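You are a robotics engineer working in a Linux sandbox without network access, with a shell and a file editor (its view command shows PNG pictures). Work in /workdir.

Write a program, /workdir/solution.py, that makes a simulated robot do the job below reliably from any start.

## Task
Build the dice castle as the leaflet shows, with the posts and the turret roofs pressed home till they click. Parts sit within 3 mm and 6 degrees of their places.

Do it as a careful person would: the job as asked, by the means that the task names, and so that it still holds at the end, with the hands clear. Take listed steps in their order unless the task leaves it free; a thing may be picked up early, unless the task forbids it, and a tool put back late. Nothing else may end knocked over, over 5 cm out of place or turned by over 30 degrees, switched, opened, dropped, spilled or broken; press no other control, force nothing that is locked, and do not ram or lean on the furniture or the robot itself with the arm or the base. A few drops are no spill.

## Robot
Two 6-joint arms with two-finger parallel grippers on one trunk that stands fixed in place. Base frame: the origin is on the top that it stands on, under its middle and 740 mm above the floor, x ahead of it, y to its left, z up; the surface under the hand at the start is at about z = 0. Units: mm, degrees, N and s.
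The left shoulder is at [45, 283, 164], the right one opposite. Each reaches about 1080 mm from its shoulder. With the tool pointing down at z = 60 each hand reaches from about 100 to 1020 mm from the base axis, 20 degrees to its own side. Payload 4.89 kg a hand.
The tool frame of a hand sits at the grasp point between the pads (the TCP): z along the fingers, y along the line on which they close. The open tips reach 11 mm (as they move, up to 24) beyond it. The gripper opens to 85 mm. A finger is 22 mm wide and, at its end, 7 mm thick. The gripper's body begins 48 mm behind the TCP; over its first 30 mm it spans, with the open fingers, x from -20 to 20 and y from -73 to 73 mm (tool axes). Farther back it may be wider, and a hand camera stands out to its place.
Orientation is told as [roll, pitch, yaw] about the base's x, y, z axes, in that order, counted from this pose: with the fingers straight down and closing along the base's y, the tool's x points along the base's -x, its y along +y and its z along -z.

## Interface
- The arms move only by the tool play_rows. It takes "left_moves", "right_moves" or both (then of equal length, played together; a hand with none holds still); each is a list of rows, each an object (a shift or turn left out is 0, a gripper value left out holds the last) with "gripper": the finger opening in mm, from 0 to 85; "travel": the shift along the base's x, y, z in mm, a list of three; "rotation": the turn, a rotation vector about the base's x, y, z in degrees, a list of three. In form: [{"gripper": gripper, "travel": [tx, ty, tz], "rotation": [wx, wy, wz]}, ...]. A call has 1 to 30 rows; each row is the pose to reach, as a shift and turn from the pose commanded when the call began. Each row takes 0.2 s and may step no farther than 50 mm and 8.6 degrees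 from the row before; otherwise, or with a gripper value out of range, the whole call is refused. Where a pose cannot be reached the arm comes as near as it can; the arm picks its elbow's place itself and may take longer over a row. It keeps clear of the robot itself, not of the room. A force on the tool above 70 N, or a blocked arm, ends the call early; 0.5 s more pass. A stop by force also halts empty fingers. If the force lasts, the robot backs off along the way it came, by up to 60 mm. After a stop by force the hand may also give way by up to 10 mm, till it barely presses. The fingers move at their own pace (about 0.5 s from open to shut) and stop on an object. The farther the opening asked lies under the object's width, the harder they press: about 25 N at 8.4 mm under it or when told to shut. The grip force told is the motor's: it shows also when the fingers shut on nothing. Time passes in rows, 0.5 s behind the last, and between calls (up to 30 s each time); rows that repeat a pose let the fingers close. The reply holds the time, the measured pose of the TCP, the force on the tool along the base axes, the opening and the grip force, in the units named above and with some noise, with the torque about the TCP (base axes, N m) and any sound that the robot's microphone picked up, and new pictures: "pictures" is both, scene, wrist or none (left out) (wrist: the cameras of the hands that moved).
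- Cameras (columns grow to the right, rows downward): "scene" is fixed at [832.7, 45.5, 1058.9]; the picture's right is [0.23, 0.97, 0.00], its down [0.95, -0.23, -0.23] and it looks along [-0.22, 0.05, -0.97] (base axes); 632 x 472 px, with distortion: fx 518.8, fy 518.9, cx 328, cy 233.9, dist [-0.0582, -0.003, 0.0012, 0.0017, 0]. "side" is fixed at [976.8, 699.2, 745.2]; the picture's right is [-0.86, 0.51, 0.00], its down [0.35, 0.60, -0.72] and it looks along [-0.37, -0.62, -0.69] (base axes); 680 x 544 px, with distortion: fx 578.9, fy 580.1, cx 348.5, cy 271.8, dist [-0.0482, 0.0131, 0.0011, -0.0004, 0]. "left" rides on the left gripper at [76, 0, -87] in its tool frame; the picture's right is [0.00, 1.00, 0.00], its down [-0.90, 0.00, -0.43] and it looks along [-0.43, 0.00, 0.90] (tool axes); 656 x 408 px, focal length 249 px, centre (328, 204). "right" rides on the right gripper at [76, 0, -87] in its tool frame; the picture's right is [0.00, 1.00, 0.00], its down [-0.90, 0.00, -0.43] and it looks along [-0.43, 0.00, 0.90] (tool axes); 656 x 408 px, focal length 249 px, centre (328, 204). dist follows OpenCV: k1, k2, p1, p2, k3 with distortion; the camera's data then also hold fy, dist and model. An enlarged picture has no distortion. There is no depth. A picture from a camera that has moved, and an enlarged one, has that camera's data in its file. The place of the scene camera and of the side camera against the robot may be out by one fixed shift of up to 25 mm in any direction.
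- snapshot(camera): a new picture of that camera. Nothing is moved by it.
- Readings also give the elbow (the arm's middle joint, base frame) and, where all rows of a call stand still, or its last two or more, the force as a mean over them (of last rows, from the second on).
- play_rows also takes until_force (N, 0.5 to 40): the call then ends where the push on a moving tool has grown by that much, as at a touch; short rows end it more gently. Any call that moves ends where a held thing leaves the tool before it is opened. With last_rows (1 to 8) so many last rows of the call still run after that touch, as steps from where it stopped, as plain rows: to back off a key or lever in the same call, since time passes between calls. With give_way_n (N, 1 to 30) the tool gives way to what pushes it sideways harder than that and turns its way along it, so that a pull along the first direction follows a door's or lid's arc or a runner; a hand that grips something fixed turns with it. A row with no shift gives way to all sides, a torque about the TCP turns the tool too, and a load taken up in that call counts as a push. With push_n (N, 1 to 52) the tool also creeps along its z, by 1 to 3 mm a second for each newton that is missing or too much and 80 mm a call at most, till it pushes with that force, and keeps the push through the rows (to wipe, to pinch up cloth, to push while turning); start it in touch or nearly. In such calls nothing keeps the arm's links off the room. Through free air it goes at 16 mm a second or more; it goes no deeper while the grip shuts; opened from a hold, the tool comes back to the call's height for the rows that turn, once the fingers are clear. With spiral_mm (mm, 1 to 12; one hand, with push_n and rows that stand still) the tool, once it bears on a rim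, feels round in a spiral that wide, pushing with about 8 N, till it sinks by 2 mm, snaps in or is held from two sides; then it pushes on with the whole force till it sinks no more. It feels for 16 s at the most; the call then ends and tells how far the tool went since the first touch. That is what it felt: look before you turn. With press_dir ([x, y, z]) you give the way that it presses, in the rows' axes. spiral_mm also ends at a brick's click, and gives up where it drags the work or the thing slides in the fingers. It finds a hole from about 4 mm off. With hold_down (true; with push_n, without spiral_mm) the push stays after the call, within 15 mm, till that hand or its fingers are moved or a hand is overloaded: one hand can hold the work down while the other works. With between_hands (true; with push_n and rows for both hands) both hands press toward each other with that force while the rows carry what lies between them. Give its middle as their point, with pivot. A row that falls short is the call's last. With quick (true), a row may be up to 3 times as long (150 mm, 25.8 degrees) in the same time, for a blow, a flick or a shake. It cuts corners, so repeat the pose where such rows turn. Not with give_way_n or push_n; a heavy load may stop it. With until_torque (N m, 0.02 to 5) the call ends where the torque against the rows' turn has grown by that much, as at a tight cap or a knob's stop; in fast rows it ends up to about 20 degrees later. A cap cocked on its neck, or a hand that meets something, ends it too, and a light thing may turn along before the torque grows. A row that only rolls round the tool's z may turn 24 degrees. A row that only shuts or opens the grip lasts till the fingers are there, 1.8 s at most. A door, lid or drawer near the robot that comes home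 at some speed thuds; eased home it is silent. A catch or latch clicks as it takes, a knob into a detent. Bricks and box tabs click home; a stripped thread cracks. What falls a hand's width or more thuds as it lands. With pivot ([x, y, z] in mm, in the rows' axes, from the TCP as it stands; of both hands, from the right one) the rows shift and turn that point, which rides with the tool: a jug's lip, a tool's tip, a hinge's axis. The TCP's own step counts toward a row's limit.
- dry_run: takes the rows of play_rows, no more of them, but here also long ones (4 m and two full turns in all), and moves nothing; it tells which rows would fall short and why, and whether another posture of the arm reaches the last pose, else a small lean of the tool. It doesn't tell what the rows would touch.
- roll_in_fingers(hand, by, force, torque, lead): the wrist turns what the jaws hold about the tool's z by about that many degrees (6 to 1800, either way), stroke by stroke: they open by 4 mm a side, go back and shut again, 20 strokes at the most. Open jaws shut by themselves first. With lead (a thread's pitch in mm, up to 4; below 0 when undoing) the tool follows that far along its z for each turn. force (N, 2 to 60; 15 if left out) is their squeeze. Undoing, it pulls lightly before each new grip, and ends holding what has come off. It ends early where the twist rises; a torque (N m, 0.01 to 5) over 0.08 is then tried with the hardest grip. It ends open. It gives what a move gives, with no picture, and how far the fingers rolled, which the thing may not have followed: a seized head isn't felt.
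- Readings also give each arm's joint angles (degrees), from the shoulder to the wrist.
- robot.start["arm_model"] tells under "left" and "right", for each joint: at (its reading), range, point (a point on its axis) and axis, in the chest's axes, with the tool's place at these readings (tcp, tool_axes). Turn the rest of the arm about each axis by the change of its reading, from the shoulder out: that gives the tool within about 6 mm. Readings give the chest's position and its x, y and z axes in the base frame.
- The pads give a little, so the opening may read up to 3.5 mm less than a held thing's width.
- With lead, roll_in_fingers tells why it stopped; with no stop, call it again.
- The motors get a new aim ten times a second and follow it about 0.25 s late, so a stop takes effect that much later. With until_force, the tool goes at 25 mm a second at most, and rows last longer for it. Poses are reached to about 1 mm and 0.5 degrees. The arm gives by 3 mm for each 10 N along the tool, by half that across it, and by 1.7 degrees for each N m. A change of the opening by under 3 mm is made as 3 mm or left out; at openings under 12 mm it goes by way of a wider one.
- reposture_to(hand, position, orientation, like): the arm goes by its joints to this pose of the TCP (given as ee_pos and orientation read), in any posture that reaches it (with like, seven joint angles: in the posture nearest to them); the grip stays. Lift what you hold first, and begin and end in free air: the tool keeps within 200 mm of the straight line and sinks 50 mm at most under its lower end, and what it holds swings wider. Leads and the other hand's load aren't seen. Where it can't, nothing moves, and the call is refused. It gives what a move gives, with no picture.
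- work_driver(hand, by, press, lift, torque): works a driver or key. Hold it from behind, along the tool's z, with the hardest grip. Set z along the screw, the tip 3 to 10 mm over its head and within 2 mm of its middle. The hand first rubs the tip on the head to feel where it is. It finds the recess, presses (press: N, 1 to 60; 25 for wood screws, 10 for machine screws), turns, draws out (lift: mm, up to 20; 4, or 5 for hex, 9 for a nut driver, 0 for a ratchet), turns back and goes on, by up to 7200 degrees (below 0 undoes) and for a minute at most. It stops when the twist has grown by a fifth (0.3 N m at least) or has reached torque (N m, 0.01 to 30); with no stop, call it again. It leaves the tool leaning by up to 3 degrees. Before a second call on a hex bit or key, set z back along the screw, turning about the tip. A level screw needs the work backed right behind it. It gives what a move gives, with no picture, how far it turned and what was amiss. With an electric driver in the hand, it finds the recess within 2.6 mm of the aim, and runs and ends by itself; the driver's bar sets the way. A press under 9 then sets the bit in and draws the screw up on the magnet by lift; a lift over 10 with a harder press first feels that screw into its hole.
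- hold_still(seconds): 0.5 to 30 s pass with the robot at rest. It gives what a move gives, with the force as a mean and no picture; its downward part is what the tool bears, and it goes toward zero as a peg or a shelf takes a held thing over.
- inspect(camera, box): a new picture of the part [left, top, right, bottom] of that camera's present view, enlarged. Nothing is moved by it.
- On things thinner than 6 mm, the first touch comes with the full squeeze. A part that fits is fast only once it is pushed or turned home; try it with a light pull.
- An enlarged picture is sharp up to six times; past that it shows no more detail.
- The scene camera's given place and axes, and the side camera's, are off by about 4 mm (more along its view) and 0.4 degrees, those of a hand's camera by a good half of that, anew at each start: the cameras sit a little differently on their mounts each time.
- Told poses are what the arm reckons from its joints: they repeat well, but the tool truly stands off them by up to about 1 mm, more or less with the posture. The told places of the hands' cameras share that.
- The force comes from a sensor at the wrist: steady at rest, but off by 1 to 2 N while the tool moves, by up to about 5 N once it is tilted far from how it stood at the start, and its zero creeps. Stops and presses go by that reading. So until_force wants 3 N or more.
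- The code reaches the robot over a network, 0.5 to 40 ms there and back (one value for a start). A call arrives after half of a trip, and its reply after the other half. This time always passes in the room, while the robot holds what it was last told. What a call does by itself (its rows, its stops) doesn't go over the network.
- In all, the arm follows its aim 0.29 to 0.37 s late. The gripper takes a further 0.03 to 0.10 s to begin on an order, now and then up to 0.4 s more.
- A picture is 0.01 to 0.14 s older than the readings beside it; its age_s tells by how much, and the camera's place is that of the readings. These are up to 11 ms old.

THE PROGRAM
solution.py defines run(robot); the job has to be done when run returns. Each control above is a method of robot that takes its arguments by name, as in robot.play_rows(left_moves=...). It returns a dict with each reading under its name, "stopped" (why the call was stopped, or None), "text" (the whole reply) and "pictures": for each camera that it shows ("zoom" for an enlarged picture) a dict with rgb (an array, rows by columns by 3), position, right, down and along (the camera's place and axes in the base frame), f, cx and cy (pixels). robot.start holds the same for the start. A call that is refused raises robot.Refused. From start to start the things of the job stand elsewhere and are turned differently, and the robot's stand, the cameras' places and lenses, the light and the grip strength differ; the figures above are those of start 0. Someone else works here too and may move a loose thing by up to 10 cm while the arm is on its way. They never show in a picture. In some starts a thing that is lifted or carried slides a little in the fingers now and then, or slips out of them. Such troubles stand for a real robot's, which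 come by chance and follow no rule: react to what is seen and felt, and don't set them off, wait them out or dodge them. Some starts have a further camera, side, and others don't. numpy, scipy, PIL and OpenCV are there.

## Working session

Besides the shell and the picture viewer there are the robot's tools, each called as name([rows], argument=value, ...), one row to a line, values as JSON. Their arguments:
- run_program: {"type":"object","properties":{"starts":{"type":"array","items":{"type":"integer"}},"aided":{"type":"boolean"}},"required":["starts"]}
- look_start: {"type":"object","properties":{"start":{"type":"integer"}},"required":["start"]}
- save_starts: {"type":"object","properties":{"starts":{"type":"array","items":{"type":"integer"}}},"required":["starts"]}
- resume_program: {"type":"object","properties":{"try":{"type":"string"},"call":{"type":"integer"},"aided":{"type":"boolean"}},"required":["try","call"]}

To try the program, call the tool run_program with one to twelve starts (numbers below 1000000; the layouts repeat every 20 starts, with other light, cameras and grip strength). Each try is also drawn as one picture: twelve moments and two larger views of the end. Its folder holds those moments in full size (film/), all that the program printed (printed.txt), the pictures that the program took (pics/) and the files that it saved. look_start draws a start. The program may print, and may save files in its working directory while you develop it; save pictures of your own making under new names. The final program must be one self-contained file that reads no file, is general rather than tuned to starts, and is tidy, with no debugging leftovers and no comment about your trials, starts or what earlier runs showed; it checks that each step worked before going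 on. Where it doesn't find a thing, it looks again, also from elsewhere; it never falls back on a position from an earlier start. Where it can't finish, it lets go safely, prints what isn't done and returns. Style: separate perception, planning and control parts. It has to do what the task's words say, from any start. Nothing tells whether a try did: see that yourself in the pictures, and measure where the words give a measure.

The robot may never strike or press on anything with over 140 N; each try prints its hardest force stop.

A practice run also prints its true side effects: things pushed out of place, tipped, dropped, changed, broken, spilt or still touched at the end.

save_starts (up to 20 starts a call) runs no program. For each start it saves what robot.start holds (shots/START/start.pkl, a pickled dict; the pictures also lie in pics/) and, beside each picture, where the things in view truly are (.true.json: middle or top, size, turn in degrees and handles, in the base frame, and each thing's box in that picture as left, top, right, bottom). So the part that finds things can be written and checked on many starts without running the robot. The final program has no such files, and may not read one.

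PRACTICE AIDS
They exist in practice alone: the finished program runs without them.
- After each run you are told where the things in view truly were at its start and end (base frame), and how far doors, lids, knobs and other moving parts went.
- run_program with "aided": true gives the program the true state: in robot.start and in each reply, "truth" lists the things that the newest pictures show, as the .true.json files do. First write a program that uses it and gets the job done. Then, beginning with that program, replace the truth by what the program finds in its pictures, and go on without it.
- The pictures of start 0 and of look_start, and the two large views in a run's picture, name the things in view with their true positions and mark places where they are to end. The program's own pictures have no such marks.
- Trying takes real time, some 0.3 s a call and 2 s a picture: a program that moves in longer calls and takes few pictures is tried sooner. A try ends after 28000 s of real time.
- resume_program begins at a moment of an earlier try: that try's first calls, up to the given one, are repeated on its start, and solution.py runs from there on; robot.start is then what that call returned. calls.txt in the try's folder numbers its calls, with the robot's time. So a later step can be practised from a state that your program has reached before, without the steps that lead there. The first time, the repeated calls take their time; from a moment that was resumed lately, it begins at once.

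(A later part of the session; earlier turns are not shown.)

```bash
cd /workdir; cat src/e_find.py
```

```text
# ======================================================================================
# Perception: finding things anywhere on the table
# ======================================================================================

def paint_layers(views, name, corner, cell, counts, fewest=2):
    """For a block of cells (z, y, x): how well all the views that see a cell agree that it has this paint."""
    sums = np.zeros((*counts, 2), np.float32)
    for view in views:
        image = np.dstack([np.log(view.paint(name) + 0.2), np.ones_like(view.paint(name))])
        image *= view.open_pixels()[..., None]
        for level, layer in enumerate(sums):
            layer += cv2.warpPerspective(image, view.homography(corner + Z * level * cell, cell), counts[:0:-1],
                                         flags=cv2.INTER_LINEAR | cv2.WARP_INVERSE_MAP)
    agreement = np.exp(sums[..., 0] / np.maximum(sums[..., 1], 1e-3)) - 0.2
    return np.where(sums[..., 1] > fewest - 0.5, agreement, np.float32(0.25))


class Mat(collections.namedtuple("Mat", "pose half")):
    """The mat's middle and axes (y along its longer side), and half its size."""

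    def height(self, points, border=5):
        """The height of what lies under points: the mat, taken a border wider, or the table."""
        return MAT_THICKNESS * np.all(np.abs(apply(inverse(self.pose), points)[..., :2]) < self.half + border, axis=-1)

    def spot(self, x, y, z=0.0):
        """A point given in shares of the half size from the middle, and a height above the mat."""
        return apply(self.pose, (*(self.half * (x, y)), z))


def find_mat(views):
    """The mat, or None if it isn't seen."""
    corner, cell = np.array([100, -900, MAT_THICKNESS]), 3
    seen = np.max([paint_layers([view], "mat", corner, cell, (1, 600, 350), 1)[0] for view in views], axis=0) > 0.6
    labels, count = ndimage.label(ndimage.binary_closing(ndimage.binary_opening(seen, iterations=4), iterations=6))
    if count == 0:
        return None
    rows, columns = np.nonzero(labels == np.argmax(np.bincount(labels.ravel())[1:]) + 1)
    middle, size, angle = cv2.minAreaRect(np.float32(np.column_stack([columns, rows]) * cell + corner[:2]))
    if size[0] > size[1]:
        size, angle = size[::-1], angle + 90
    return Mat(shift(*middle, MAT_THICKNESS) @ turn(Z, (angle + 90) % 180 - 90), np.array(size) / 2)


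def find_leaflet(view):
    """The pose of the leaflet, whose board leans back toward the robot; None if it isn't seen well."""
    across, up = np.meshgrid(np.linspace(-0.5, 0.5, 10), np.linspace(0, 1, 8))
    rim = (np.abs(across) == 0.5) | (up % 1 == 0)
    inside = on_leaflet(across.ravel() * (LEAFLET_WIDTH - 24), up.ravel() * (LEAFLET_LENGTH - 24) + 12)
    outside = on_leaflet(across[rim] * (LEAFLET_WIDTH + 50), up[rim] * (LEAFLET_LENGTH + 50) - 25)
    image = (cv2.blur(view.paint("paper"), (5, 5)) - 0.4) * view.open_pixels()

    def merits(places):
        axes = Rotation.from_euler("z", places[:, 2:], degrees=True).as_matrix()
        pixels = [view.project(np.einsum("nij,pj->npi", axes, points) + places[:, None] * (1, 1, 0))
                  for points in (inside, outside)]
        return np.subtract(*(np.sum(sample(image, spots) * view.contains(spots), axis=1) for spots in pixels))

    dice, fits = np.random.default_rng(0), []
    for heading in (-40, -20, 0, 20, 40):
        places = dice.uniform((200, -400, heading - 10), (600, 500, heading + 10), (2000, 3))
        for size in (25, 12, 6, 3):
            places = np.repeat(places[np.argsort(-merits(places))[:10]], 40, axis=0)
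            places += dice.normal(size=places.shape) * size * (1, 1, 0.25)
        x, y, heading = places[np.argmax(merits(places))]
        fits.append(Fit([(LEAFLET.shape, shift(x, y) @ turn(Z, heading))], spread((12, 12, 3), (0.2, 0.2, 2.5)), [view]))
    best = max(fits, key=lambda fit: fit.support ** 2 * sum(matches.count for matches in fit.matches))
    return levelled(best.pose, 0) if best.support > 0.7 else None


@functools.lru_cache(maxsize=None)
def probes(shape, gap):
    """Points that should show each of a shape's paints, and points around it that should not: (paint, points, weight)."""
    dice = np.random.default_rng(0)
    groups = []
    for paint in sorted({solid.paint for solid in shape.solids}):
        skin = Shape([solid for solid in shape.solids if solid.paint == paint], skin_step=shape.skin_step).skin
        groups.append((paint, dice.permutation(skin)[:60], np.sqrt(len(skin))))
    total = sum(weight for _, _, weight in groups)
    around = dice.uniform(shape.low - 2 * gap, shape.high + 2 * gap, (4000, 3))
    around = around[np.abs(shape.depth(around) - 1.3 * gap) < 0.4 * gap][:60]
    main = max(groups, key=lambda group: group[2])[0]
    return [(paint, points, weight / total) for paint, points, weight in groups] + [(main, around, -0.6)]


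class Sighting:
    """A thing that may be there (with its holder, if it stands in one), and the pixels that speak for and against it."""

    def __init__(self, thing, shape, views):
        self.thing, self.stands, self.gain = thing, shape is not thing.shape, 0.0
        self.patches = []
        for view in views:
            outlines = [view.outline(solid, thing.pose) for solid in shape.solids]
            corners = np.vstack(outlines)
            low = np.clip(corners.min(axis=0, initial=1e4), 0, view.size).astype(int)
            high = np.clip(corners.max(axis=0, initial=0) + 2, low, view.size).astype(int)
            window = np.s_[low[1]:high[1], low[0]:high[0]]
            covered, match = np.zeros((2, *(high - low)[::-1]), np.float32)
            for solid, outline in zip(shape.solids, outlines):
                if len(outline) and covered.size:
                    mask = cv2.fillConvexPoly(np.zeros_like(covered), np.int32(16 * (outline - low)), 1, shift=4)
                    covered, match = np.maximum(covered, mask), np.maximum(match, mask * view.paint(solid.paint)[window])
            self.patches.append((window, covered, match - 0.4 * covered))

    def weigh(self, unexplained):
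        """Sums up the evidence in pixels that nothing else explains; returns it per pixel covered."""
        self.gain = sum(np.sum(votes * mask[window]) for (window, _, votes), mask in zip(self.patches, unexplained))
        area = sum(np.sum(covered * (0.3 + 0.7 * mask[window])) for (window, covered, _), mask in zip(self.patches, unexplained))
        self.merit = self.gain / max(area, 50)
        return self.merit

    def claim(self, unexplained):
        for (window, _, votes), mask in zip(self.patches, unexplained):
            mask[window][votes > 0] = 0


class Search:
    """Finds things by their paints in a block of space that several views show, then by their edges."""

    def __init__(self, views, low, high, known=(), cell=3.0, fewest=2):
        self.views, self.known, self.cell, self.fewest = views, list(known), cell, fewest
        self.corner = np.array(low, float)
        self.counts = tuple(int(count) for count in ((np.array(high) - low) / cell + 1)[::-1])
        self.volumes = {}

    def volume(self, paint):
        if paint not in self.volumes:
            self.volumes[paint] = paint_layers(self.views, paint, self.corner, self.cell, self.counts, self.fewest)
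            for thing in self.known:
                self._erase(thing, self.volumes[paint])
        return self.volumes[paint]

    def _erase(self, thing, volume):
        corners = self._cells(apply(thing.pose, thing.shape.vertices))
        low = np.clip(corners.min(axis=0) - 2, 0, self.counts).astype(int)
        high = np.clip(corners.max(axis=0) + 3, 0, self.counts).astype(int)
        for level in range(low[0], high[0]):
            cells = np.mgrid[level:level + 1, low[1]:high[1], low[2]:high[2]].reshape(3, -1).T
            points = apply(inverse(thing.pose), self.corner + cells[:, ::-1] * self.cell)
            volume[tuple(cells[thing.shape.depth(points) < 2.5].T)] = 0

    def _cells(self, points):
        return ((points - self.corner) / self.cell)[..., ::-1]

    def scores(self, shape, poses):
        total = 0
        for paint, points, weight in probes(shape, 2 * self.cell):
            cells = self._cells(np.einsum("nij,pj->npi", poses[:, :3, :3], points) + poses[:, None, :3, 3])
            values = ndimage.map_coordinates(self.volume(paint), np.moveaxis(cells, -1, 0), order=1)
            total = total + weight * values.mean(axis=1)
        return total

    def _guesses(self, kind, rests):
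        """(score, pose, shape, rest's number) where the paints match best, for each way that the thing may rest."""
        guesses = []
        for number, (rest, shape) in enumerate(rests):
            span = 360 / kind.turns if abs(rest[2, 2]) > 0.99 else 360
            corners = apply(rest, shape.vertices)
            steps = max(1, int(np.radians(span) * np.ptp(corners[:, :2], axis=0).max() / (4 * self.cell)))
            floor = MAT_THICKNESS / 2 if shape is kind.shape else MAT_THICKNESS
            for heading in np.arange(steps) * span / steps:
                pose = shift(z=floor - corners[:, 2].min()) @ turn(Z, heading) @ rest
                poses = np.array([shift(*place) @ pose for place in self._best_places(kind.shape, pose)])
                if len(poses):
                    scores = self.scores(kind.shape, poses)
                    guesses += [(score, pose, shape, number) for score, pose in zip(scores, poses)]
        return sorted(guesses, key=lambda guess: -guess[0])

    def _best_places(self, shape, pose):
        levels, rows, columns = self.counts
        total = np.zeros((rows, columns), np.float32)
        for paint, points, weight in probes(shape, 2 * self.cell):
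            cells = np.rint((apply(pose, points[:30]) - Z * self.corner[2]) / self.cell).astype(int)
            for x, y, z in cells[(cells[:, 2] >= 0) & (cells[:, 2] < levels)]:
                part = self.volume(paint)[z, max(y, 0):rows + min(y, 0), max(x, 0):columns + min(x, 0)]
                top, left = max(-y, 0), max(-x, 0)
                total[top:top + part.shape[0], left:left + part.shape[1]] += np.float32(weight / len(cells)) * part
        peaks = np.argwhere((total > 0.15) & (total == cv2.dilate(total, np.ones((7, 7)))))
        peaks = peaks[np.argsort(-total[tuple(peaks.T)])[:10]]
        return self.corner[:2] + peaks[:, ::-1] * self.cell

    def _climb(self, kind, shape, pose):
        """Improves a pose by random trials that keep it at table height."""
        dice, lean = np.random.default_rng(0), 0.5 if shape is kind.shape else 0.1
        for size in self.cell * np.array([1, 0.8, 0.6, 0.4]):
            steps = dice.normal(size=(100, 6)) * size * np.array([1, 1, 0.5, lean, lean, 1])
            steps[0] = 0
            poses = np.tile(pose, (len(steps), 1, 1))
            poses[:, :3, :3] = Rotation.from_rotvec(steps[:, 3:] / shape.radius).as_matrix() @ pose[:3, :3]
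            poses[:, :3, 3] = apply(pose, shape.centre) + steps[:, :3] - poses[:, :3, :3] @ shape.centre
            lowest = (poses[:, 2, :3] @ shape.vertices.T).min(axis=1) + poses[:, 2, 3]
            poses[:, 2, 3] += np.clip(lowest, 0, MAT_THICKNESS) - lowest
            pose = poses[np.argmax(self.scores(kind.shape, poses))]
        return pose

    def _sightings(self, kind, rests, places):
        """Fits the most promising guesses at each of the most promising places."""
        groups = []
        for score, pose, shape, rest in self._guesses(kind, rests)[:1500]:
            centre = apply(pose, kind.shape.centre)
            near = [group for group in groups if np.hypot(*(group[0] - centre)[:2]) < min(kind.shape.radius, 30)]
            if not near and len(groups) < places and (not groups or score > 0.4 * groups[0][1]):
                groups.append((centre, score, [(pose, shape, rest)]))
            elif near and score > 0.6 * near[0][1] and len(near[0][2]) < 7:
                rivals = [other for other, _, other_rest in near[0][2] if other_rest == rest]
                if len(rivals) < 3 and not any(alike(kind, pose, other, 1000, 40) for other in rivals):
                    near[0][2].append((pose, shape, rest))
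        for pose, shape, _ in itertools.chain(*(group[2] for group in groups)):
            uncertainty = spread(0.6 * self.cell, np.degrees(0.8 * self.cell / shape.radius))
            fit = Fit([(shape, self._climb(kind, shape, pose))], uncertainty, self.views, self.known, (1.0, 0.0), most=60)
            if fit.support > 0.35:
                yield Sighting(Thing(kind, fit.pose), shape, self.views)

    def find(self, wanted, standing=False):
        """Sightings of up to so many things of each kind: those that explain most of what the views show.

        With standing, things that only fall over by mishap are looked for in their holders alone.
        """
        wanted, sightings, found = collections.Counter(wanted), [], []
        unexplained = [view.open_pixels().copy() for view in self.views]
        for thing in self.known:
            Sighting(thing, thing.shape, self.views).claim(unexplained)
        for kind, count in wanted.items():
            sightings += self._sightings(kind, kind.rests[-1:] if standing and kind.slender else kind.rests, count + 3)
        while sightings := [sighting for sighting in sightings if sighting.weigh(unexplained) > 0.12]:
            best = max(sightings, key=lambda sighting: sighting.gain)
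            best.claim(unexplained)
            found.append(best)
            wanted[best.thing.kind] -= 1
            sightings = [other for other in sightings if wanted[other.thing.kind] and not overlap(best.thing, other.thing)]
        return found


def overlap(a, b):
    """Whether two sightings claim the same space."""
    return any(np.mean(one.shape.depth(apply(inverse(one.pose) @ two.pose, two.shape.skin[::5])) < 2.5) > 0.2
               for one, two in ((a, b), (b, a)))


def alike(kind, a, b, mm, degrees):
    """Whether two poses put a thing of this kind in about the same place, seen through its symmetries."""
    centres = apply(a, kind.shape.centre), apply(b, kind.shape.centre)
    return np.linalg.norm(centres[0] - centres[1]) < mm and gap_between(nearest_twin(kind, a, b), b)[1] < degrees


def nearest_twin(kind, pose, other):
    """Of the poses that look the same as this one, the one that is turned least from the other."""
    return max((pose @ symmetry for symmetry in kind.symmetries), key=lambda twin: np.sum(twin[:3, :3] * other[:3, :3]))


def twist_between(start, end, pivot):
    motion = end @ inverse(start)
    return np.concatenate([apply(motion, pivot) - pivot, turn_between(start, end)])


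def levelled(pose, height):
    """A standing thing's pose, set upright at that height."""
    return shift(*pose[:2, 3], height) @ frame(axes=(align(pose[:3, 2], Z) @ pose)[:3, :3])


def calibrate(views, thing, mounts):
    """Refines the hand cameras' mounts, and the pose of a thing on the mat, so that all views of it agree."""
    seen = []
    for view in views:
        fit = Fit([thing], spread(4, 1.2), [view])
        if fit.support > 0.5:
            noise = fit.covariance + spread(0.3, 0.05) ** 2
            seen.append((view, inverse(view.camera) @ fit.pose, np.linalg.inv(np.linalg.cholesky(noise))))
    standing = levelled(thing.pose, MAT_THICKNESS - thing.shape.low[2])
    scales = np.array([(20, 20, 0.5, 0.1, 0.1, 5)] + [(2.5, 2.5, 2.5, 0.3, 0.3, 0.3)] * len(mounts))

    def corrected(values):
        steps = values.reshape(-1, 6) * scales
        return (nudged(standing, steps[0], thing.centre),
                {side: mounts[side] @ nudged(np.eye(4), step, np.zeros(3)) for side, step in zip(mounts, steps[1:])})

    def misses(values):
        pose, cameras = corrected(values)
        return np.concatenate([values] + [
            weight @ twist_between(pose, view.tool @ cameras[view.side] @ local, thing.centre)
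            for view, local, weight in seen])

    return corrected(least_squares(misses, np.zeros(scales.size), loss="soft_l1", f_scale=2).x)
```

```bash
cd /workdir; cat src/f_plan.py src/g_choose.py src/h_control.py
```

```text
# ======================================================================================
# Planning: the arms' kinematics, free room, and routes
# ======================================================================================

class Kinematics:
    """Closed-form model of one six-joint arm; a left arm is handled as a mirrored right one."""

    def __init__(self, model, chest):
        point, axis = np.array(model["point"]) + chest, np.array(model["axis"])
        self.mirror = np.diag([1.0, np.sign(axis[0][2]), 1.0, 1.0])
        self.foot = apply(self.mirror, point[0])
        self.limits = np.delete(np.array(model["range"]), 2, axis=0)
        across = lambda a, b, along: np.linalg.norm(np.cross(point[a] - point[b], unit(axis[along])))
        self.upper, self.fore, self.neck = across(3, 1, 1), across(4, 3, 1), across(6, 5, 6)
        self.offset = abs((point[5] - point[0]) @ axis[1])
        self.shoulder = abs((point[1] - point[0]) @ axis[1])
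        self.tool = abs((np.array(model["tcp"]) + chest - point[5]) @ axis[6])

    def joints(self, pose):
        """Joint angles for a tool pose with the elbow up, or None where it is out of reach."""
        pose = self.mirror @ pose @ np.diag([1.0, self.mirror[1, 1], 1.0, 1.0])
        x_tool, z_tool = pose[:3, 0], pose[:3, 2]
        wrist = pose[:3, 3] - self.tool * z_tool - self.foot
        radius = np.hypot(wrist[0], wrist[1])
        if radius <= self.offset:
            return None
        pan = np.arctan2(wrist[1], wrist[0]) - np.arcsin(self.offset / radius)
        out, inward = np.array([np.cos(pan), np.sin(pan), 0]), np.array([-np.sin(pan), np.cos(pan), 0])
        swing = np.arccos(np.clip(z_tool @ inward, -1, 1))
        neck = unit(np.cross(z_tool, inward))
        knuckle = wrist - self.neck * neck
        reach, height = knuckle @ out, knuckle[2]
        bend = (reach ** 2 + height ** 2 - self.upper ** 2 - self.fore ** 2) / (2 * self.upper * self.fore)
        if abs(bend) >= 1:
            return None
        elbow = np.arccos(bend)
        lift = np.arctan2(reach, height) - np.arctan2(self.fore * np.sin(elbow), self.upper + self.fore * bend)
        pitch = lift + elbow - np.arctan2(-neck[2], neck @ out)
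        roll = np.arctan2(x_tool @ np.cross(neck, z_tool), -x_tool @ neck)
        angles = np.degrees([pan, lift, elbow, pitch, swing, roll])
        angles[3] = (angles[3] - self.limits[3, 0]) % 360 + self.limits[3, 0]
        return angles

    def chain(self, angles):
        """The tool pose and the corners of the arm's links, from the shoulder to the wrist."""
        pan, lift, elbow, pitch, swing, roll = np.radians(angles)
        out, inward = np.array([np.cos(pan), np.sin(pan), 0]), np.array([-np.sin(pan), np.cos(pan), 0])
        lean = lambda angle: out * np.sin(angle) + Z * np.cos(angle)
        neck = lean(lift + elbow - pitch + np.pi / 2)
        bend = self.foot + self.upper * lean(lift)
        knuckle = bend + self.fore * lean(lift + elbow)
        wrist = knuckle + self.offset * inward + self.neck * neck
        z_tool = inward * np.cos(swing) + np.cross(inward, neck) * np.sin(swing)
        x_tool = np.cross(neck, z_tool) * np.sin(roll) - neck * np.cos(roll)
        pose = frame(wrist + self.tool * z_tool, np.column_stack([x_tool, np.cross(z_tool, x_tool), z_tool]))
        corners = [self.foot + self.shoulder * inward, bend + self.shoulder * inward, bend, knuckle,
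                   knuckle + self.offset * inward, wrist]
        return self.mirror @ pose @ np.diag([1.0, self.mirror[1, 1], 1.0, 1.0]), apply(self.mirror, corners)

    def reach(self, pose):
        """Joint angles for a pose that keeps well off the limits and singularities, else None."""
        angles = self.joints(pose)
        if angles is None or np.any(angles < self.limits[:, 0] + 5) or np.any(angles > self.limits[:, 1] - 5):
            return None
        return angles if angles[2] > 22 and 18 < angles[4] < 162 else None


@functools.lru_cache(maxsize=None)
def rod_shape(length, radius):
    return Shape([lathe([(radius, -0.8 * radius), (radius, length + 0.8 * radius)], sides=8)])


def fingertip(opening):
    """How far the finger tips reach beyond the TCP."""
    return float(np.sqrt(57.5 ** 2 - (opening / 2 - 5.7) ** 2) - 33)


@functools.lru_cache(maxsize=None)
def hand_shape(opening, with_camera=True):
    half, tip = opening / 2, fingertip(opening)
    solids = [box((-20, 20), (-74, 74), (-100, -48)), lathe([(41, -300), (41, -97)], sides=12)]
    if with_camera:
        solids.append(box((36, 103), (-17, 17), (-137, -81)))
    for side in (-1, 1):
        across = lambda inner, outer: (side * inner, side * outer)
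        solids += [box((-11, 11), across(half, half + 7.5), (tip - 37.5, tip)),
                   box((-9, 9), across(half + 7, half + 14), (tip - 40, tip - 6)),
                   box((-14.5, 14.5), across(half + 2, half + 34), (tip - 54, tip - 36)),
                   box((-20, 20), across(half + 2, half / 2 + 55), (-52, tip - 48))]
    return Shape(solids, skin_step=10)


class Body:
    """An arm at some joint angles: its links as rows of balls, its hand, and the thing in it (posed in the tool)."""

    BALLS = (3, 11, 3, 11, 4, 3, 2)
    UPPER_ARM, WRIST = np.s_[:14], np.s_[28:]

    def __init__(self, kinematics, angles, opening, load=None):
        self.kinematics, self.angles, self.opening, self.load = kinematics, angles, opening, load
        self.tool, (shoulder, upper, elbow, fore, knuckle, wrist) = kinematics.chain(angles)
        inward = unit(upper - elbow)
        self.links = [(shoulder - 50 * inward, shoulder + 22 * inward, 62), (shoulder, upper, 62),
                      (upper + 10 * inward, elbow, 60), (elbow, fore, 46), (fore - 20 * inward, knuckle, 44),
                      (knuckle, wrist, 44), (wrist, wrist - 15 * self.tool[:3, 2], 44)]
        self.centres = np.vstack([start + np.outer(np.arange(count) / (count - 1), end - start)
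                                  for (start, end, _), count in zip(self.links, self.BALLS)])
        self.radii = np.repeat([radius for _, _, radius in self.links], self.BALLS)
        self.solids = [(hand_shape(round(opening)), self.tool)] + ([(load.shape, self.tool @ load.pose)] if load else [])

    def at(self, pose):
        """The same arm with its tool at that pose, or None where it can't reach."""
        angles = self.kinematics.reach(pose)
        return None if angles is None else self.bent(angles)

    def bent(self, angles):
        return Body(self.kinematics, angles, self.opening, self.load)

    def holding(self, opening, load=None):
        return Body(self.kinematics, self.angles, opening, load)

    def skin(self):
        return np.vstack([apply(pose, shape.skin) for shape, pose in self.solids])

    def screens(self, own_camera=False):
        """The arm as (shape, pose) pairs that stand in a camera's way."""
        rods = [(rod_shape(round(float(np.linalg.norm(end - start))), radius), shift(*start) @ align(Z, end - start))
                for start, end, radius in self.links]
        return [(hand_shape(round(self.opening), not own_camera), self.tool)] + rods

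    def gap_to(self, other, cap):
        """The free distance to the other arm; links keep farther apart than hands."""
        links = np.min(cdist(self.centres, other.centres) - self.radii[:, None] - other.radii)
        if links > 400:
            return cap
        hands = [np.min(cdist(a.skin[::3], b.centres) - b.radii) for a, b in ((self, other), (other, self))]
        tips = [shape.clearance(apply(inverse(pose), other.skin), cap + 5) for shape, pose in self.solids]
        return min(links - 30, min(hands) - 20, min(tips) - 5)


class Room:
    """What an arm has to keep clear of: the table, the things on it, and the other arm."""

    def __init__(self, mat, leaflet, things, other=None):
        self.mat, self.other = mat, other
        self.board = apply(leaflet.pose, leaflet.shape.skin) if leaflet else np.full((1, 3), 1e4)
        self.points = np.vstack([apply(thing.pose, thing.shape.skin) for thing in things] + [self.board])
        self.tree, self.board_tree = cKDTree(self.points), cKDTree(self.board)

    def gap_of(self, shape, pose, cap):
        """The free distance (at most cap) between a posed shape and the table or anything on it."""
        corners = apply(pose, shape.vertices)
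        low, high = corners.min(axis=0) - cap, corners.max(axis=0) + cap
        gap = min(cap, np.min(corners[:, 2] - self.mat.height(corners)) + 0.7) if low[2] < MAT_THICKNESS else cap
        near = self.points[np.all((self.points > low) & (self.points < high), axis=1)]
        return shape.clearance(apply(inverse(pose), near), gap) if gap > 0 else gap

    def gap(self, body, cap):
        """The free distance (at most cap) round an arm, less the extra room that its links need."""
        centres, radii = body.centres[body.UPPER_ARM.stop:], body.radii[body.UPPER_ARM.stop:]
        distances = np.minimum(self.tree.query(centres, distance_upper_bound=80 + cap)[0], centres[:, 2] - MAT_THICKNESS)
        hand, own = apply(body.tool, body.solids[0][0].vertices), np.s_[:body.WRIST.start + 3]
        gap = min(cap, np.min(distances - radii) - 10, np.min(cdist(hand, body.centres[own]) - body.radii[own]))
        for shape, pose in body.solids:
            gap = self.gap_of(shape, pose, gap) if gap > 0 else gap
        return min(gap, body.gap_to(self.other, gap)) if self.other and gap > 0 else gap

    def brush(self, body):
        """How far the upper arm comes into the room that it should leave to the leaflet."""
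        distances = self.board_tree.query(body.centres[body.UPPER_ARM], distance_upper_bound=100)[0]
        return max(0.0, np.max(body.radii[body.UPPER_ARM] + 8 - distances))

    def passable(self, body, corners, margin=14):
        """Whether joint-wise moves through these corners keep the margin, or near the ends what the ends have."""
        ends = [body.bent(corners[0]), body.bent(corners[-1])]
        gaps, brush = [self.gap(end, margin) for end in ends], max(self.brush(end) for end in ends)
        stops = [start + share * (end - start) for start, end in zip(corners, corners[1:])
                 for share in np.linspace(0, 1, int(np.abs(end - start) @ JOINT_LEVERS / 16) + 2)]
        for index in np.random.default_rng(0).permutation(len(stops)):
            moved = body.bent(stops[index])
            need = min([margin] + [gap + 0.15 * max(gap_between(moved.tool, end.tool)[0] - 15, 0)
                                   for gap, end in zip(gaps, ends)]) - 1.5
            if self.brush(moved) > brush + 3 or self.gap(moved, margin) < need:
                return False
        return True

    def route(self, body, goal):
        """Joint angles to go through, from where the arm is to the goal pose; None if no way is found."""
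        end = body.kinematics.reach(goal)
        if end is None:
            return None
        raised = lambda pose, z: body.kinematics.reach(shift(z=max(z - pose[2, 3], 0)) @ pose)
        top = max(body.tool[2, 3], goal[2, 3])
        ways = [[]] + [[raised(body.tool, z), raised(goal, z)] for z in (top, top + 50, top + 120, top + 200)]
        dice = np.random.default_rng(0)
        for _ in range(60):
            first, last = (raised(pose, pose[2, 3] + dice.uniform(0, 200)) for pose in (body.tool, goal))
            middle = (body.angles + end) / 2 + dice.normal(size=6) * (12, 12, 15, 25, 25, 50) - (0, 10, 5, 0, 0, 0)
            ways.append([first, body.kinematics.reach(body.kinematics.chain(middle)[0]), last])
        for way in ways:
            corners = [body.angles] + [corner for corner in way if corner is not None] + [end]
            if self.passable(body, corners):
                return corners
        return None


JOINT_LEVERS = np.radians([600, 550, 450, 250, 200, 90])    # about how far the hand moves for a degree of each


# ======================================================================================
# Planning: how to hold a part, how to get it to its seat, and where to look from
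# ======================================================================================

Hold = collections.namedtuple("Hold", "width opening tool cost")        # tool: the tool's pose in the part's frame
Reach = collections.namedtuple("Reach", "side hold pose cost")          # pose: the part's, as the hand meets it
HOVER = 55                                                              # how far from a grip the hand stops to look


@functools.lru_cache(maxsize=None)
def holds(kind):
    """Every way to hold a part: each grip at each lean and depth, with the camera on either side."""
    found = []
    for (rank, grip), lean, side in itertools.product(enumerate(kind.grips), range(-165, 181, 15), (1, -1)):
        opening = min(grip.width + 14, 85)
        pointing, closing = apply(turn(grip.closing, lean), grip.pointing), side * np.asarray(grip.closing)
        for shallow, depth in enumerate(grip.depths):
            tool = frame(grip.middle + (depth - fingertip(grip.width)) * pointing,
                         np.column_stack([np.cross(closing, pointing), closing, pointing]))
            if hand_shape(opening).clearance(apply(inverse(tool), kind.shape.skin), 5) > 4:
                found.append(Hold(grip.width, opening, tool, rank + 0.4 * shallow + 0.1 * abs(lean) / 90))
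    return found


def lean_cost(tool):
    return (np.degrees(np.arccos(np.clip(-tool[..., 2, 2], -1, 1))) / 55) ** 2


def posture_cost(room, body):
    """Straining postures cost more; one that may touch the leaflet is the last resort."""
    brush = room.brush(body)
    strain = max(abs(body.angles[5]) - 100, 0) / 100 + max(45 - body.angles[2], 0) / 30
    return strain + (0.15 * brush if brush < 8 else 12 + 0.3 * brush if brush < 45 else np.inf)


class Meetings:
    """The ways in which the hands can meet a part at a pose (or its twins), to take it or to leave it there."""

    def __init__(self, room, bodies, kind, pose, rise, preferred=None):
        self.room, self.bodies, self.kind, self.rise = room, bodies, kind, rise
        if kind.turns > 4 and abs(pose[2, 2]) < 0.9:        # a round thing on its side: start with y level
            pose = pose @ turn(Z, np.degrees(np.arctan2(pose[2, 1], pose[2, 0])))
        self.twins = np.array([pose @ symmetry for symmetry in kind.symmetries])
        self.costs = np.array([lean_cost(self.twins @ hold.tool) for hold in holds(kind)])
        if preferred is not None:
            self.costs += [0.002 * gap_between(twin, preferred)[1] for twin in self.twins]
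        self._best = {}

    def bound(self, index):
        return self.costs[index].min()

    def best(self, side, index):
        """The cheapest Reach for a hand with the hold of that number, or None."""
        if (side, index) not in self._best:
            best = None
            for twin in np.argsort(self.costs[index]):
                if self.costs[index, twin] > (best.cost - 0.2 if best else 3.2):
                    break
                cost = self.costs[index, twin] + self.effort(side, holds(self.kind)[index], self.twins[twin])
                if cost < (best.cost if best else np.inf):
                    best = Reach(side, holds(self.kind)[index], self.twins[twin], cost)
            self._best[side, index] = best
        return self._best[side, index]

    def effort(self, side, hold, pose):
        """The cost of the posture; infinite unless the open hand can come and go and the part can rise freely."""
        tool = pose @ hold.tool
        if self.room.gap_of(hand_shape(hold.width), tool, 2) < 1.4:
            return np.inf
        costs = []
        for opening, stop in ((hold.opening, tool), (hold.opening, tool @ shift(z=-HOVER)),
                              (hold.width, shift(z=self.rise) @ tool), (hold.width, shift(z=self.rise / 2) @ tool),
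                              (hold.opening, tool @ shift(z=-12)), (hold.opening, tool @ shift(z=-30))):
            body = self.bodies[side].holding(opening).at(stop)
            gap = self.room.gap(body, 6) if body else 0
            if gap < 1.4:
                return np.inf
            costs.append(posture_cost(self.room, body) + 0.08 * (6 - gap))
        return max(costs)


Plan = collections.namedtuple("Plan", "cost take give receive leave", defaults=(None, None, None))


def plan_carry(source, target, limit=np.inf):
    """One hand takes the part and leaves it at the target."""
    best, options = None, holds(source.kind)
    bounds = [hold.cost + source.bound(index) + target.bound(index) for index, hold in enumerate(options)]
    for index, side in itertools.product(np.argsort(bounds), source.bodies):
        if bounds[index] >= (best.cost if best else limit):
            break
        take = source.best(side, index)
        leave = take and target.best(side, index)
        if leave and (cost := take.cost + leave.cost + take.hold.cost) < (best.cost if best else limit):
            best = Plan(cost, take, leave=leave)
    return best


def plan_regrip(source, target, stopovers):
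    """One hand puts the part down at a stopover, from which it can be carried to the target."""
    best = None
    for stopover in itertools.islice(stopovers, 150):
        limit = best.cost - 3 if best else np.inf
        onward = plan_carry(stopover, target, limit)
        first = onward and plan_carry(source, stopover, limit - onward.cost)
        if first:
            best = first._replace(cost=first.cost + onward.cost + 3)
    return best


def plan_handover(source, target, room, spots):
    """One hand takes the part and hands it to the other in free air, which leaves it at the target."""
    kind, bodies = source.kind, source.bodies
    reaches = lambda meetings: sorted(filter(None, itertools.starmap(
        meetings.best, itertools.product(bodies, range(len(holds(kind)))))), key=lambda r: r.cost + r.hold.cost)
    pairs = [(take.cost + take.hold.cost + leave.cost + leave.hold.cost, take, leave)
             for take, leave in itertools.product(reaches(source)[:60], reaches(target)[:60]) if take.side != leave.side]
    for cost, take, leave in sorted(pairs, key=lambda pair: pair[0])[:400]:
        for symmetry in kind.symmetries:
            giving = take.hold._replace(tool=symmetry @ take.hold.tool)
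            pose = hands_agree(giving, leave.hold) and meeting_pose(room, bodies, take.side, giving, leave, spots)
            if isinstance(pose, np.ndarray):
                return Plan(cost + 3, take, take._replace(pose=pose @ symmetry), leave._replace(pose=pose), leave)
    return None


def hands_agree(giving, taking):
    """Whether two hands can hold a part together, and come and go, without touching."""
    if angle_between(giving.tool[:3, 2], taking.tool[:3, 2]) < 70:
        return False
    shapes = hand_shape(giving.opening), hand_shape(taking.opening)
    return all(shapes[0].clearance(apply(shift(z=a) @ inverse(giving.tool) @ taking.tool @ shift(z=-b), shapes[1].skin),
                                   10) > 7.5 for a, b in ((0, 0), (20, 0), (0, 20)))


def meeting_pose(room, bodies, side, giving, leave, spots):
    """A part's pose in free air at which both hands can hold it, coming from above and from their own sides."""
    a, b = -giving.tool[:3, 2], -leave.hold.tool[:3, 2]
    across = unit(a - b)
    up = unit(a + b + 1e-3 * giving.tool[:3, 0])
    upright = frame(axes=np.array([np.cross(across, up), across, up]))
    options = []
    for spot, heading, lean in itertools.product(spots, (0, 30, -30, 60, -60), (0, -30, 30, -60)):
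        pose = shift(*spot) @ turn(Y, lean) @ turn(Z, heading + (0 if side == "left" else 180)) @ upright
        pair = [[bodies[hand].holding(hold.opening).at(pose @ hold.tool @ shift(z=-back)) for back in (0, HOVER)]
                for hand, hold in ((side, giving), (leave.side, leave.hold))]
        every = pair[0] + pair[1]
        if all(every) and all(room.gap(body, 25) > 24 for body in every) and pair[0][0].gap_to(pair[1][0], 5) > 2:
            options.append((sum(posture_cost(room, body) + lean_cost(body.tool) for body in every), len(options), pose))
    return min(options)[2] if options else None


def viewpoints(body, mount, target, directions, distances):
    """Postures (the easiest first) that put the camera at these directions and distances from a target.

    The target then shows in the part of the picture that the fingers leave free.
    """
    options = []
    for (rank, direction), (step, distance) in itertools.product(enumerate(directions), enumerate(distances)):
        for dip, roll in itertools.product((4, 15, 26), range(0, 360, 30)):
            camera = shift(*(target + distance * direction)) @ align(Z, -direction) @ turn(Z, roll) @ turn(X, -dip)
            tool = camera @ inverse(mount)
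            angles = body.kinematics.reach(tool) if tool[2, 2] < 0.1 else None
            if angles is not None:
                travel = np.abs(angles - body.angles) @ JOINT_LEVERS
                options.append((lean_cost(tool) + travel / 700 + 0.3 * (rank + step), len(options), angles))
    return (body.bent(angles) for _, _, angles in sorted(options))


def bearing(azimuth, elevation):
    return apply(turn(Z, azimuth) @ turn(Y, -elevation), X)


# ======================================================================================
# Control: one arm with its gripper and camera
# ======================================================================================

class Setback(Exception):
    """Something did not go as planned; the job looks again and retries."""


def camera_pose(picture):
    axes = np.column_stack([picture["right"], picture["down"], picture["along"]])
    return frame(picture["position"], Rotation.from_matrix(axes).as_matrix())


def fixed_view(picture, screens):
    """The view of a camera that stands in the room, freed of its distortion."""
    lens = np.array([[picture["f"], 0, picture["cx"] - 0.5], [0, picture["f"], picture["cy"] - 0.5], [0, 0, 1]])
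    rgb = cv2.undistort(picture["rgb"], lens, np.array(picture.get("dist", np.zeros(5)), float))
    return View({**picture, "rgb": rgb}, camera_pose(picture), mat_colour([picture]), screens)


def eased(rows):
    """Shares of the way, row by row, that start and end gently; rows is the count needed at full speed."""
    count = int(np.ceil(rows)) + 2
    speeds = np.minimum(np.minimum(np.arange(count) + 1, count - np.arange(count)) / 2.5, 1)
    return np.cumsum(speeds) / speeds.sum()


class Link:
    """The calls to the robot, and its latest readings."""

    def __init__(self, robot):
        self.robot, self.readings = robot, robot.start

    def call(self, name, **arguments):
        try:
            reply = getattr(self.robot, name)(**arguments)
        except self.robot.Refused as refusal:
            raise Setback(f"the robot refused a call: {refusal}") from refusal
        if "left_ee_pos" in reply:
            self.readings = reply
        return reply


class Arm:
    """Rows are reckoned from the measured pose, so each move also takes up the error that the last one left."""

    ROW_MM, ROW_DEGREES = 44, 7.6

    def __init__(self, link, side):
        self.link, self.side, start = link, side, link.readings
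        self.kinematics = Kinematics(start["arm_model"][side], np.array(start["chest position"]))
        picture = start["pictures"][side]
        self.mount = inverse(self.pose) @ camera_pose(picture)
        self.lens = View(picture, np.eye(4), None)
        self.mat_colour = mat_colour([picture])
        self.load = None        # the Thing in the fingers, posed in the tool's frame

    def reading(self, name):
        return self.link.readings[f"{self.side}_{name}"]

    @property
    def pose(self):
        axes = Rotation.from_euler("xyz", self.reading("orientation"), degrees=True).as_matrix()
        return frame(self.reading("ee_pos"), axes) @ HAND_DOWN

    @property
    def body(self):
        angles = self.kinematics.joints(self.pose)
        angles = np.delete(self.reading("joint angles"), 2) if angles is None else angles
        return Body(self.kinematics, angles, float(np.clip(self.reading("width"), 0, 85)), self.load)

    def play(self, poses, opening=None, **options):
        origin = self.pose
        rows = [{"travel": (pose[:3, 3] - origin[:3, 3]).tolist(), "rotation": turn_between(origin, pose).tolist()}
                for pose in poses]
        if opening is not None:
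            rows[0]["gripper"] = float(opening)
        reply = self.link.call("play_rows", **{f"{self.side}_moves": rows}, **options)
        if self.load and self.reading("width") < 1:
            name, self.load = self.load.kind.name, None
            raise Setback(f"the {name} left the fingers")
        if reply["stopped"] and not options:
            raise Setback(f"the {self.side} arm was stopped: {reply['stopped']}")
        return reply

    def _rows(self, path):
        """Eased rows along a path, which gives a pose for each share of the way."""
        shares = np.linspace(0, 1, 25)
        poses = [path(share) for share in shares]
        steps = [max(mm / self.ROW_MM, degrees / self.ROW_DEGREES) + 1e-6
                 for mm, degrees in map(gap_between, poses, poses[1:])]
        progress = np.concatenate([[0], np.cumsum(steps)])
        legs = int(progress[-1] // 18) + 1
        return [[path(np.interp((leg + share) / legs * progress[-1], progress, shares))
                 for share in eased(progress[-1] / legs)] for leg in range(legs)]

    def follow(self, corners, opening=None):
        """Moves joint-wise through the corners of a route."""
        rows = []
        for start, end in zip(corners, corners[1:]):
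            if np.abs(end - start).max() > 0.05:
                for leg in self._rows(lambda share: self.kinematics.chain(start + share * (end - start))[0]):
                    if rows and (len(rows) + len(leg) > 29 or max(gap_between(self.pose, p)[1] for p in leg) > 170):
                        self.play(rows, opening)
                        rows = []
                    rows += leg
        self.play(rows or [self.pose], opening)

    def line(self, goal, opening=None):
        start = self.pose
        for leg in self._rows(lambda share: blend(start, goal, share)):
            self.play(leg, opening)

    def settle(self, goal, point=(0, 0, 0), within=0.25):
        """Goes to a pose nearby and works off the joints' friction, judged at a point of the tool's frame."""
        self.line(goal)
        for _ in range(4):
            if np.linalg.norm((apply(goal, point) - apply(self.pose, point))[:2]) < within:
                break
            self.play([goal])

    def feel(self, goal, newtons):
        """Moves straight toward a pose till something pushes back; returns the reply."""
        start = self.pose
        count = int(np.clip(gap_between(start, goal)[0] / 5, 2, 29))
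        return self.play([blend(start, goal, (row + 1) / count) for row in range(count)], until_force=newtons)

    def press(self, newtons, rows=8, **options):
        """Pushes straight down with a force; returns the reply."""
        return self.play([self.pose] * rows, push_n=newtons, press_dir=[0, 0, -1], **options)

    def grip(self, opening):
        self.play([self.pose] * 2, opening)
        return self.reading("width")

    def look(self, points, screens):
        """An enlarged picture that holds these points, as far as they are in the camera's view."""
        tool, lens = self.pose, self.lens
        pixels = np.clip(lens.project(apply(inverse(tool @ self.mount), points)), 0, lens.size)
        low, high = pixels.min(axis=0), pixels.max(axis=0)
        size = lens.size * np.clip(np.max((high - low + 12) / lens.size), 1 / 6, 1)
        corner = np.clip((low + high - size) / 2, 0, lens.size - size)
        box = [int(value) for value in (*corner, *np.minimum(np.ceil(corner + size), lens.size))]
        picture = self.link.call("inspect", camera=self.side, box=box)["pictures"]["zoom"]
        view = View(picture, tool @ self.mount, self.mat_colour, self.body.screens(own_camera=True)[:1] + screens)
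        view.side, view.tool = self.side, tool
        return view
```

```bash
cd /workdir; cat dev/data.py dev/dbg2.py; cat tools_montage.py; ls runs shots/0 shots/0/pics; cat shots/0/pics/*scene.true.json | head -c 2500
```

```text
import pickle,json,glob
def told(c): return frame(c['position'],np.column_stack([c['right'],c['down'],c['along']]))
def truth_of(s):
    T={}
    for f in glob.glob(f'/workdir/shots/{s%20}/pics/*.true.json'):
        for t in json.load(open(f))['things']: T[(t['name'],tuple(t['centre']))]=t
    return list(T.values())
def offset_of(s):
    g=[t for t in truth_of(s) if t['name']=='plain wall'][0]['centre']; return np.array([round((g[0]-501)/50)*50,round((g[1]-275)/50)*50,0.])
STARTS=[0]+list(range(2,20))
import time,sys
sys.path.insert(0,'/workdir')
from tools_montage import montage
def rpy(r,p,y): return frame(axes=Rotation.from_euler('xyz',[r,p,y],degrees=True).as_matrix())@HAND_DOWN
def at(p,r=0,pi=0,y=0): return shift(*p)@rpy(r,pi,y)
def overlay(view,items,gamma=.8,scale=1):
    items=[tuple(i) for i in items]
    im=np.uint8(255*(view.rgb[...,::-1]/255.)**gamma).copy()
    if scale!=1: im=cv2.resize(im,None,fx=scale,fy=scale,interpolation=cv2.INTER_CUBIC)
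    for k,(shape,pose) in enumerate(items):
        m=EdgeMatches(shape,pose,view,[i for j,i in enumerate(items) if j!=k],3000)
        if m.count==0: continue
        m.search(5)
        ok=np.any((np.abs(m.offsets)<1.6)&(m.strength>.1),axis=1)
        for p,o in zip(m.pixels,ok): cv2.circle(im,tuple(int(round(((v+.5)*scale-.5)*16)) for v in p),8,(0,255,0) if o else (255,0,255),-1,cv2.LINE_AA,4)
    return im
def describe(P): return f"{np.round(P[:3,3],1)} rpy{np.round(Rotation.from_matrix(P[:3,:3]).as_euler('xyz',degrees=True),1)}"
COL=dict(brown=(19,69,139),red=(0,0,255),pale=(255,255,255),orange=(0,140,255),yellow=(0,220,220),blue=(255,0,0),grey=(128,128,128),felt=(255,0,255),mat=(0,120,0),wood=(140,140,0))
def classes(v): return np.uint8(np.clip(sum(v.paint(n)[...,None]*np.float32(c) for n,c in COL.items()),0,255)*(.5+.5*v.open_pixels()[...,None]))
def survey_views(s):
    L=pickle.load(open(f'/workdir/runs/007_start{s}/log.pkl','rb'))[:-1]
    mats={h:mat_colour([l['pic'] for l in L if l['cam']==h]) for h in('left','right')}
    V=[]
    for l in L:
        h=l['cam']; T=at(l['st'][h+'_ee_pos'],*l['st'][h+'_orientation'])
        v=View(l['pic'],told(l['pic']),mats[h],[(hand_shape(85,False),T)]); v.side=h; v.tool=T; V.append(v)
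    return V
NAMES={'dice ramp':'ramp','battlement ring':'ring','corner post':'post','turret roof':'roof'}
def check(found,s,quiet=False):
    T=truth_of(s); out=[]
    for f in found:
        t=f.thing; c=[x for x in T if NAMES.get(x['name'],x['name'])==t.kind.name]
        tilt=angle_between(t.pose[:3,2],Z)
        if c:
            x=min(c,key=lambda x:np.linalg.norm(x['centre']-t.centre)); e=t.centre-x['centre']
            bad=np.linalg.norm(e)>4 or abs(tilt-x['tilt'])>8
            txt=f"{t.kind.name[:6]} {f.merit*100:.0f}"+((f" !e{np.round(e).astype(int)}" if np.linalg.norm(e)<25 else f" @{np.round(t.centre).astype(int)}")+f" t{tilt:.0f}/{x['tilt']}" if bad else '')
        else: txt=f"{t.kind.name} {f.merit*100:.0f} {np.round(t.centre).astype(int)}"
        out.append(txt+('S' if f.stands else ''))
    print(s,len(found),' | '.join(out))
def calibrated(s):
    V=survey_views(s); mat,half=find_mat(V)
    low=mat[:3,3]-[half[0]+130,half[1]+40,6]; high=mat[:3,3]+[half[0]+40,half[1]+40,135]
    base=Search(V,low,high-[0,0,100]).find({BASE:1})[0].thing
    mounts={v.side:inverse(v.tool)@v.camera for v in V}
    for v in V: v.camera=v.tool@mounts[v.side]
    base.pose,m2=calibrate(V,base,mounts)
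    for v in V: v.camera=v.tool@m2[v.side]
    return V,mat,half,base,low,high
def fixed_view(pic,mat=None):
    K=np.array([[pic['f'],0,pic['cx']-.5],[0,pic.get('fy',pic['f']),pic['cy']-.5],[0,0,1]]); K2=K.copy(); K2[1,1]=pic['f']
    p=dict(pic,rgb=cv2.undistort(pic['rgb'],K,np.array(pic.get('dist',np.zeros(5)),float),None,K2))
    return View(p,told(pic),mat_colour([pic]))
def start_views(s):
    st=pickle.load(open(f'/workdir/shots/{s}/start.pkl','rb')); V=[]
    T={h:at(st[h+'_ee_pos'],*st[h+'_orientation']) for h in('left','right')}
    for c,p in st['pictures'].items():
        v=fixed_view(p); v.screens=[(hand_shape(85,h!=c),T[h]) for h in T]+[x for h in T for K in [Kinematics(st['arm_model'][h],np.array(st['chest position']))] for x in K.screens(K.joints(T[h]))]; v.side=c; V.append(v)
    return V
import sys, cv2, numpy as np
def montage(paths, out, cols=3, scale=1.0, labels=None):
    ims=[cv2.imread(p) if isinstance(p,str) else p for p in paths]
    ims=[cv2.resize(i,None,fx=scale,fy=scale,interpolation=cv2.INTER_AREA if scale<1 else cv2.INTER_CUBIC) if scale!=1 else i.copy() for i in ims]
    h=max(i.shape[0] for i in ims); w=max(i.shape[1] for i in ims)
    rows=(len(ims)+cols-1)//cols
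    M=np.zeros((rows*h,cols*w,3),np.uint8)
    for k,i in enumerate(ims):
        if labels: cv2.putText(i,str(labels[k]),(5,18),0,0.6,(0,255,255),2)
        M[k//cols*h:k//cols*h+i.shape[0],k%cols*w:k%cols*w+i.shape[1]]=i
    cv2.imwrite(out,M)
if __name__=='__main__':
    out=sys.argv[1]; cols=int(sys.argv[2]); sc=float(sys.argv[3])
    montage(sys.argv[4:],out,cols,sc,[p.split('/')[-1][:-4] for p in sys.argv[4:]])
runs:
002_start10
003_start10
004_start10
005_start10
006_start10
007_start0
007_start14
007_start18
007_start2
007_start3
007_start8

shots/0:
pics
start.pkl

shots/0/pics:
000_left.json
000_left.png
000_left.true.json
000_right.json
000_right.png
000_right.true.json
000_scene.json
000_scene.png
000_scene.true.json
000_side.json
000_side.png
000_side.true.json
{"time_s": 0.0, "things": [{"name": "dice ramp", "centre": [434.0, -144.0, 23.0], "size": [50.0, 50.0, 40.0], "yaw": 9.0, "tilt": 8, "foot_top_z": [0.0, 47.0], "box": [183, 177, 212, 212]}, {"name": "battlement ring", "centre": [401.0, -250.0, 16.0], "size": [94.0, 94.0, 25.0], "yaw": 13.0, "tilt": 3, "foot_top_z": [0.0, 31.0], "box": [132, 166, 175, 221]}, {"name": "gate wall", "centre": [501.0, 175.0, 56.0], "size": [63.0, 3.0, 100.0], "yaw": 90.0, "tilt": 2, "foot_top_z": [6.0, 106.0], "box": [336, 173, 368, 194]}, {"name": "plain wall", "centre": [501.0, 275.0, 56.0], "size": [63.0, 3.0, 100.0], "yaw": 90.0, "tilt": 2, "foot_top_z": [6.0, 106.0], "box": [381, 162, 414, 182]}, {"name": "window wall", "centre": [530.0, 359.0, 62.0], "size": [63.0, 3.0, 111.0], "yaw": -180.0, "tilt": 1, "foot_top_z": [6.0, 117.0], "box": [434, 156, 453, 196]}, {"name": "window wall", "centre": [530.0, 419.0, 62.0], "size": [63.0, 3.0, 111.0], "yaw": -180.0, "tilt": 1, "foot_top_z": [6.0, 117.0], "box": [460, 145, 482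, 190]}, {"name": "orange baffle", "centre": [652.0, 442.0, 24.0], "size": [54.0, 43.0, 65.0], "yaw": 105.0, "tilt": 73, "foot_top_z": [-6.0, 54.0], "box": [473, 205, 512, 251]}, {"name": "yellow baffle", "centre": [631.0, 285.0, 58.0], "size": [54.0, 43.0, 41.0], "yaw": 90.0, "tilt": 2, "foot_top_z": [36.0, 79.0], "box": [405, 216, 434, 247]}, {"name": "banner", "centre": [730.0, 185.0, 44.0], "size": [20.0, 13.0, 76.0], "yaw": 90.0, "tilt": 0, "foot_top_z": [6.0, 82.0], "box": [380, 288, 392, 297]}, {"name": "banner", "centre": [730.0, 285.0, 44.0], "size": [20.0, 13.0, 76.0], "yaw": 90.0, "tilt": 0, "foot_top_z": [6.0, 82.0], "box": [428, 276, 441, 285]}, {"name": "corner post", "centre": [500.0, -95.0, 71.0], "size": [16.0, 16.0, 130.0], "yaw": 90.0, "tilt": 0, "foot_top_z": [6.0, 136.0], "box": [210, 199, 230, 223]}, {"name": "corner post", "centre": [500.0, -160.0, 71.0], "size": [16.0, 16.0, 130.0], "yaw": 90.0, "tilt": 0, "foot_top_z": [6.0, 136.0], "box": [176, 207, 200, 230]}, {"name": "corner post", "centre": [500.0, -225.0, 71.0], "size": [16.0, 16.0, 130.0], "yaw": 90.0, "tilt": 0, "foot_top_z": [6.0, 136.0], "box": [143, 215, 170, 238]}, {"name": "corner post", "centre": [500.0, -290.0, 71.0], "size": [16.0, 16.0, 130.0], "yaw": 90.0, "tilt": 0, "foot_top_z": [6.0, 136.0], "box": [111, 230, 140, 245]}, {"name": "turret roof", "centre": [500.0, 29.0, 14.0], "size": [25.0, 25.0, 33.0], "yaw": 161.0, "tilt": 115, "foot_top_z": [-6.0, 35.0], "box": [
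```

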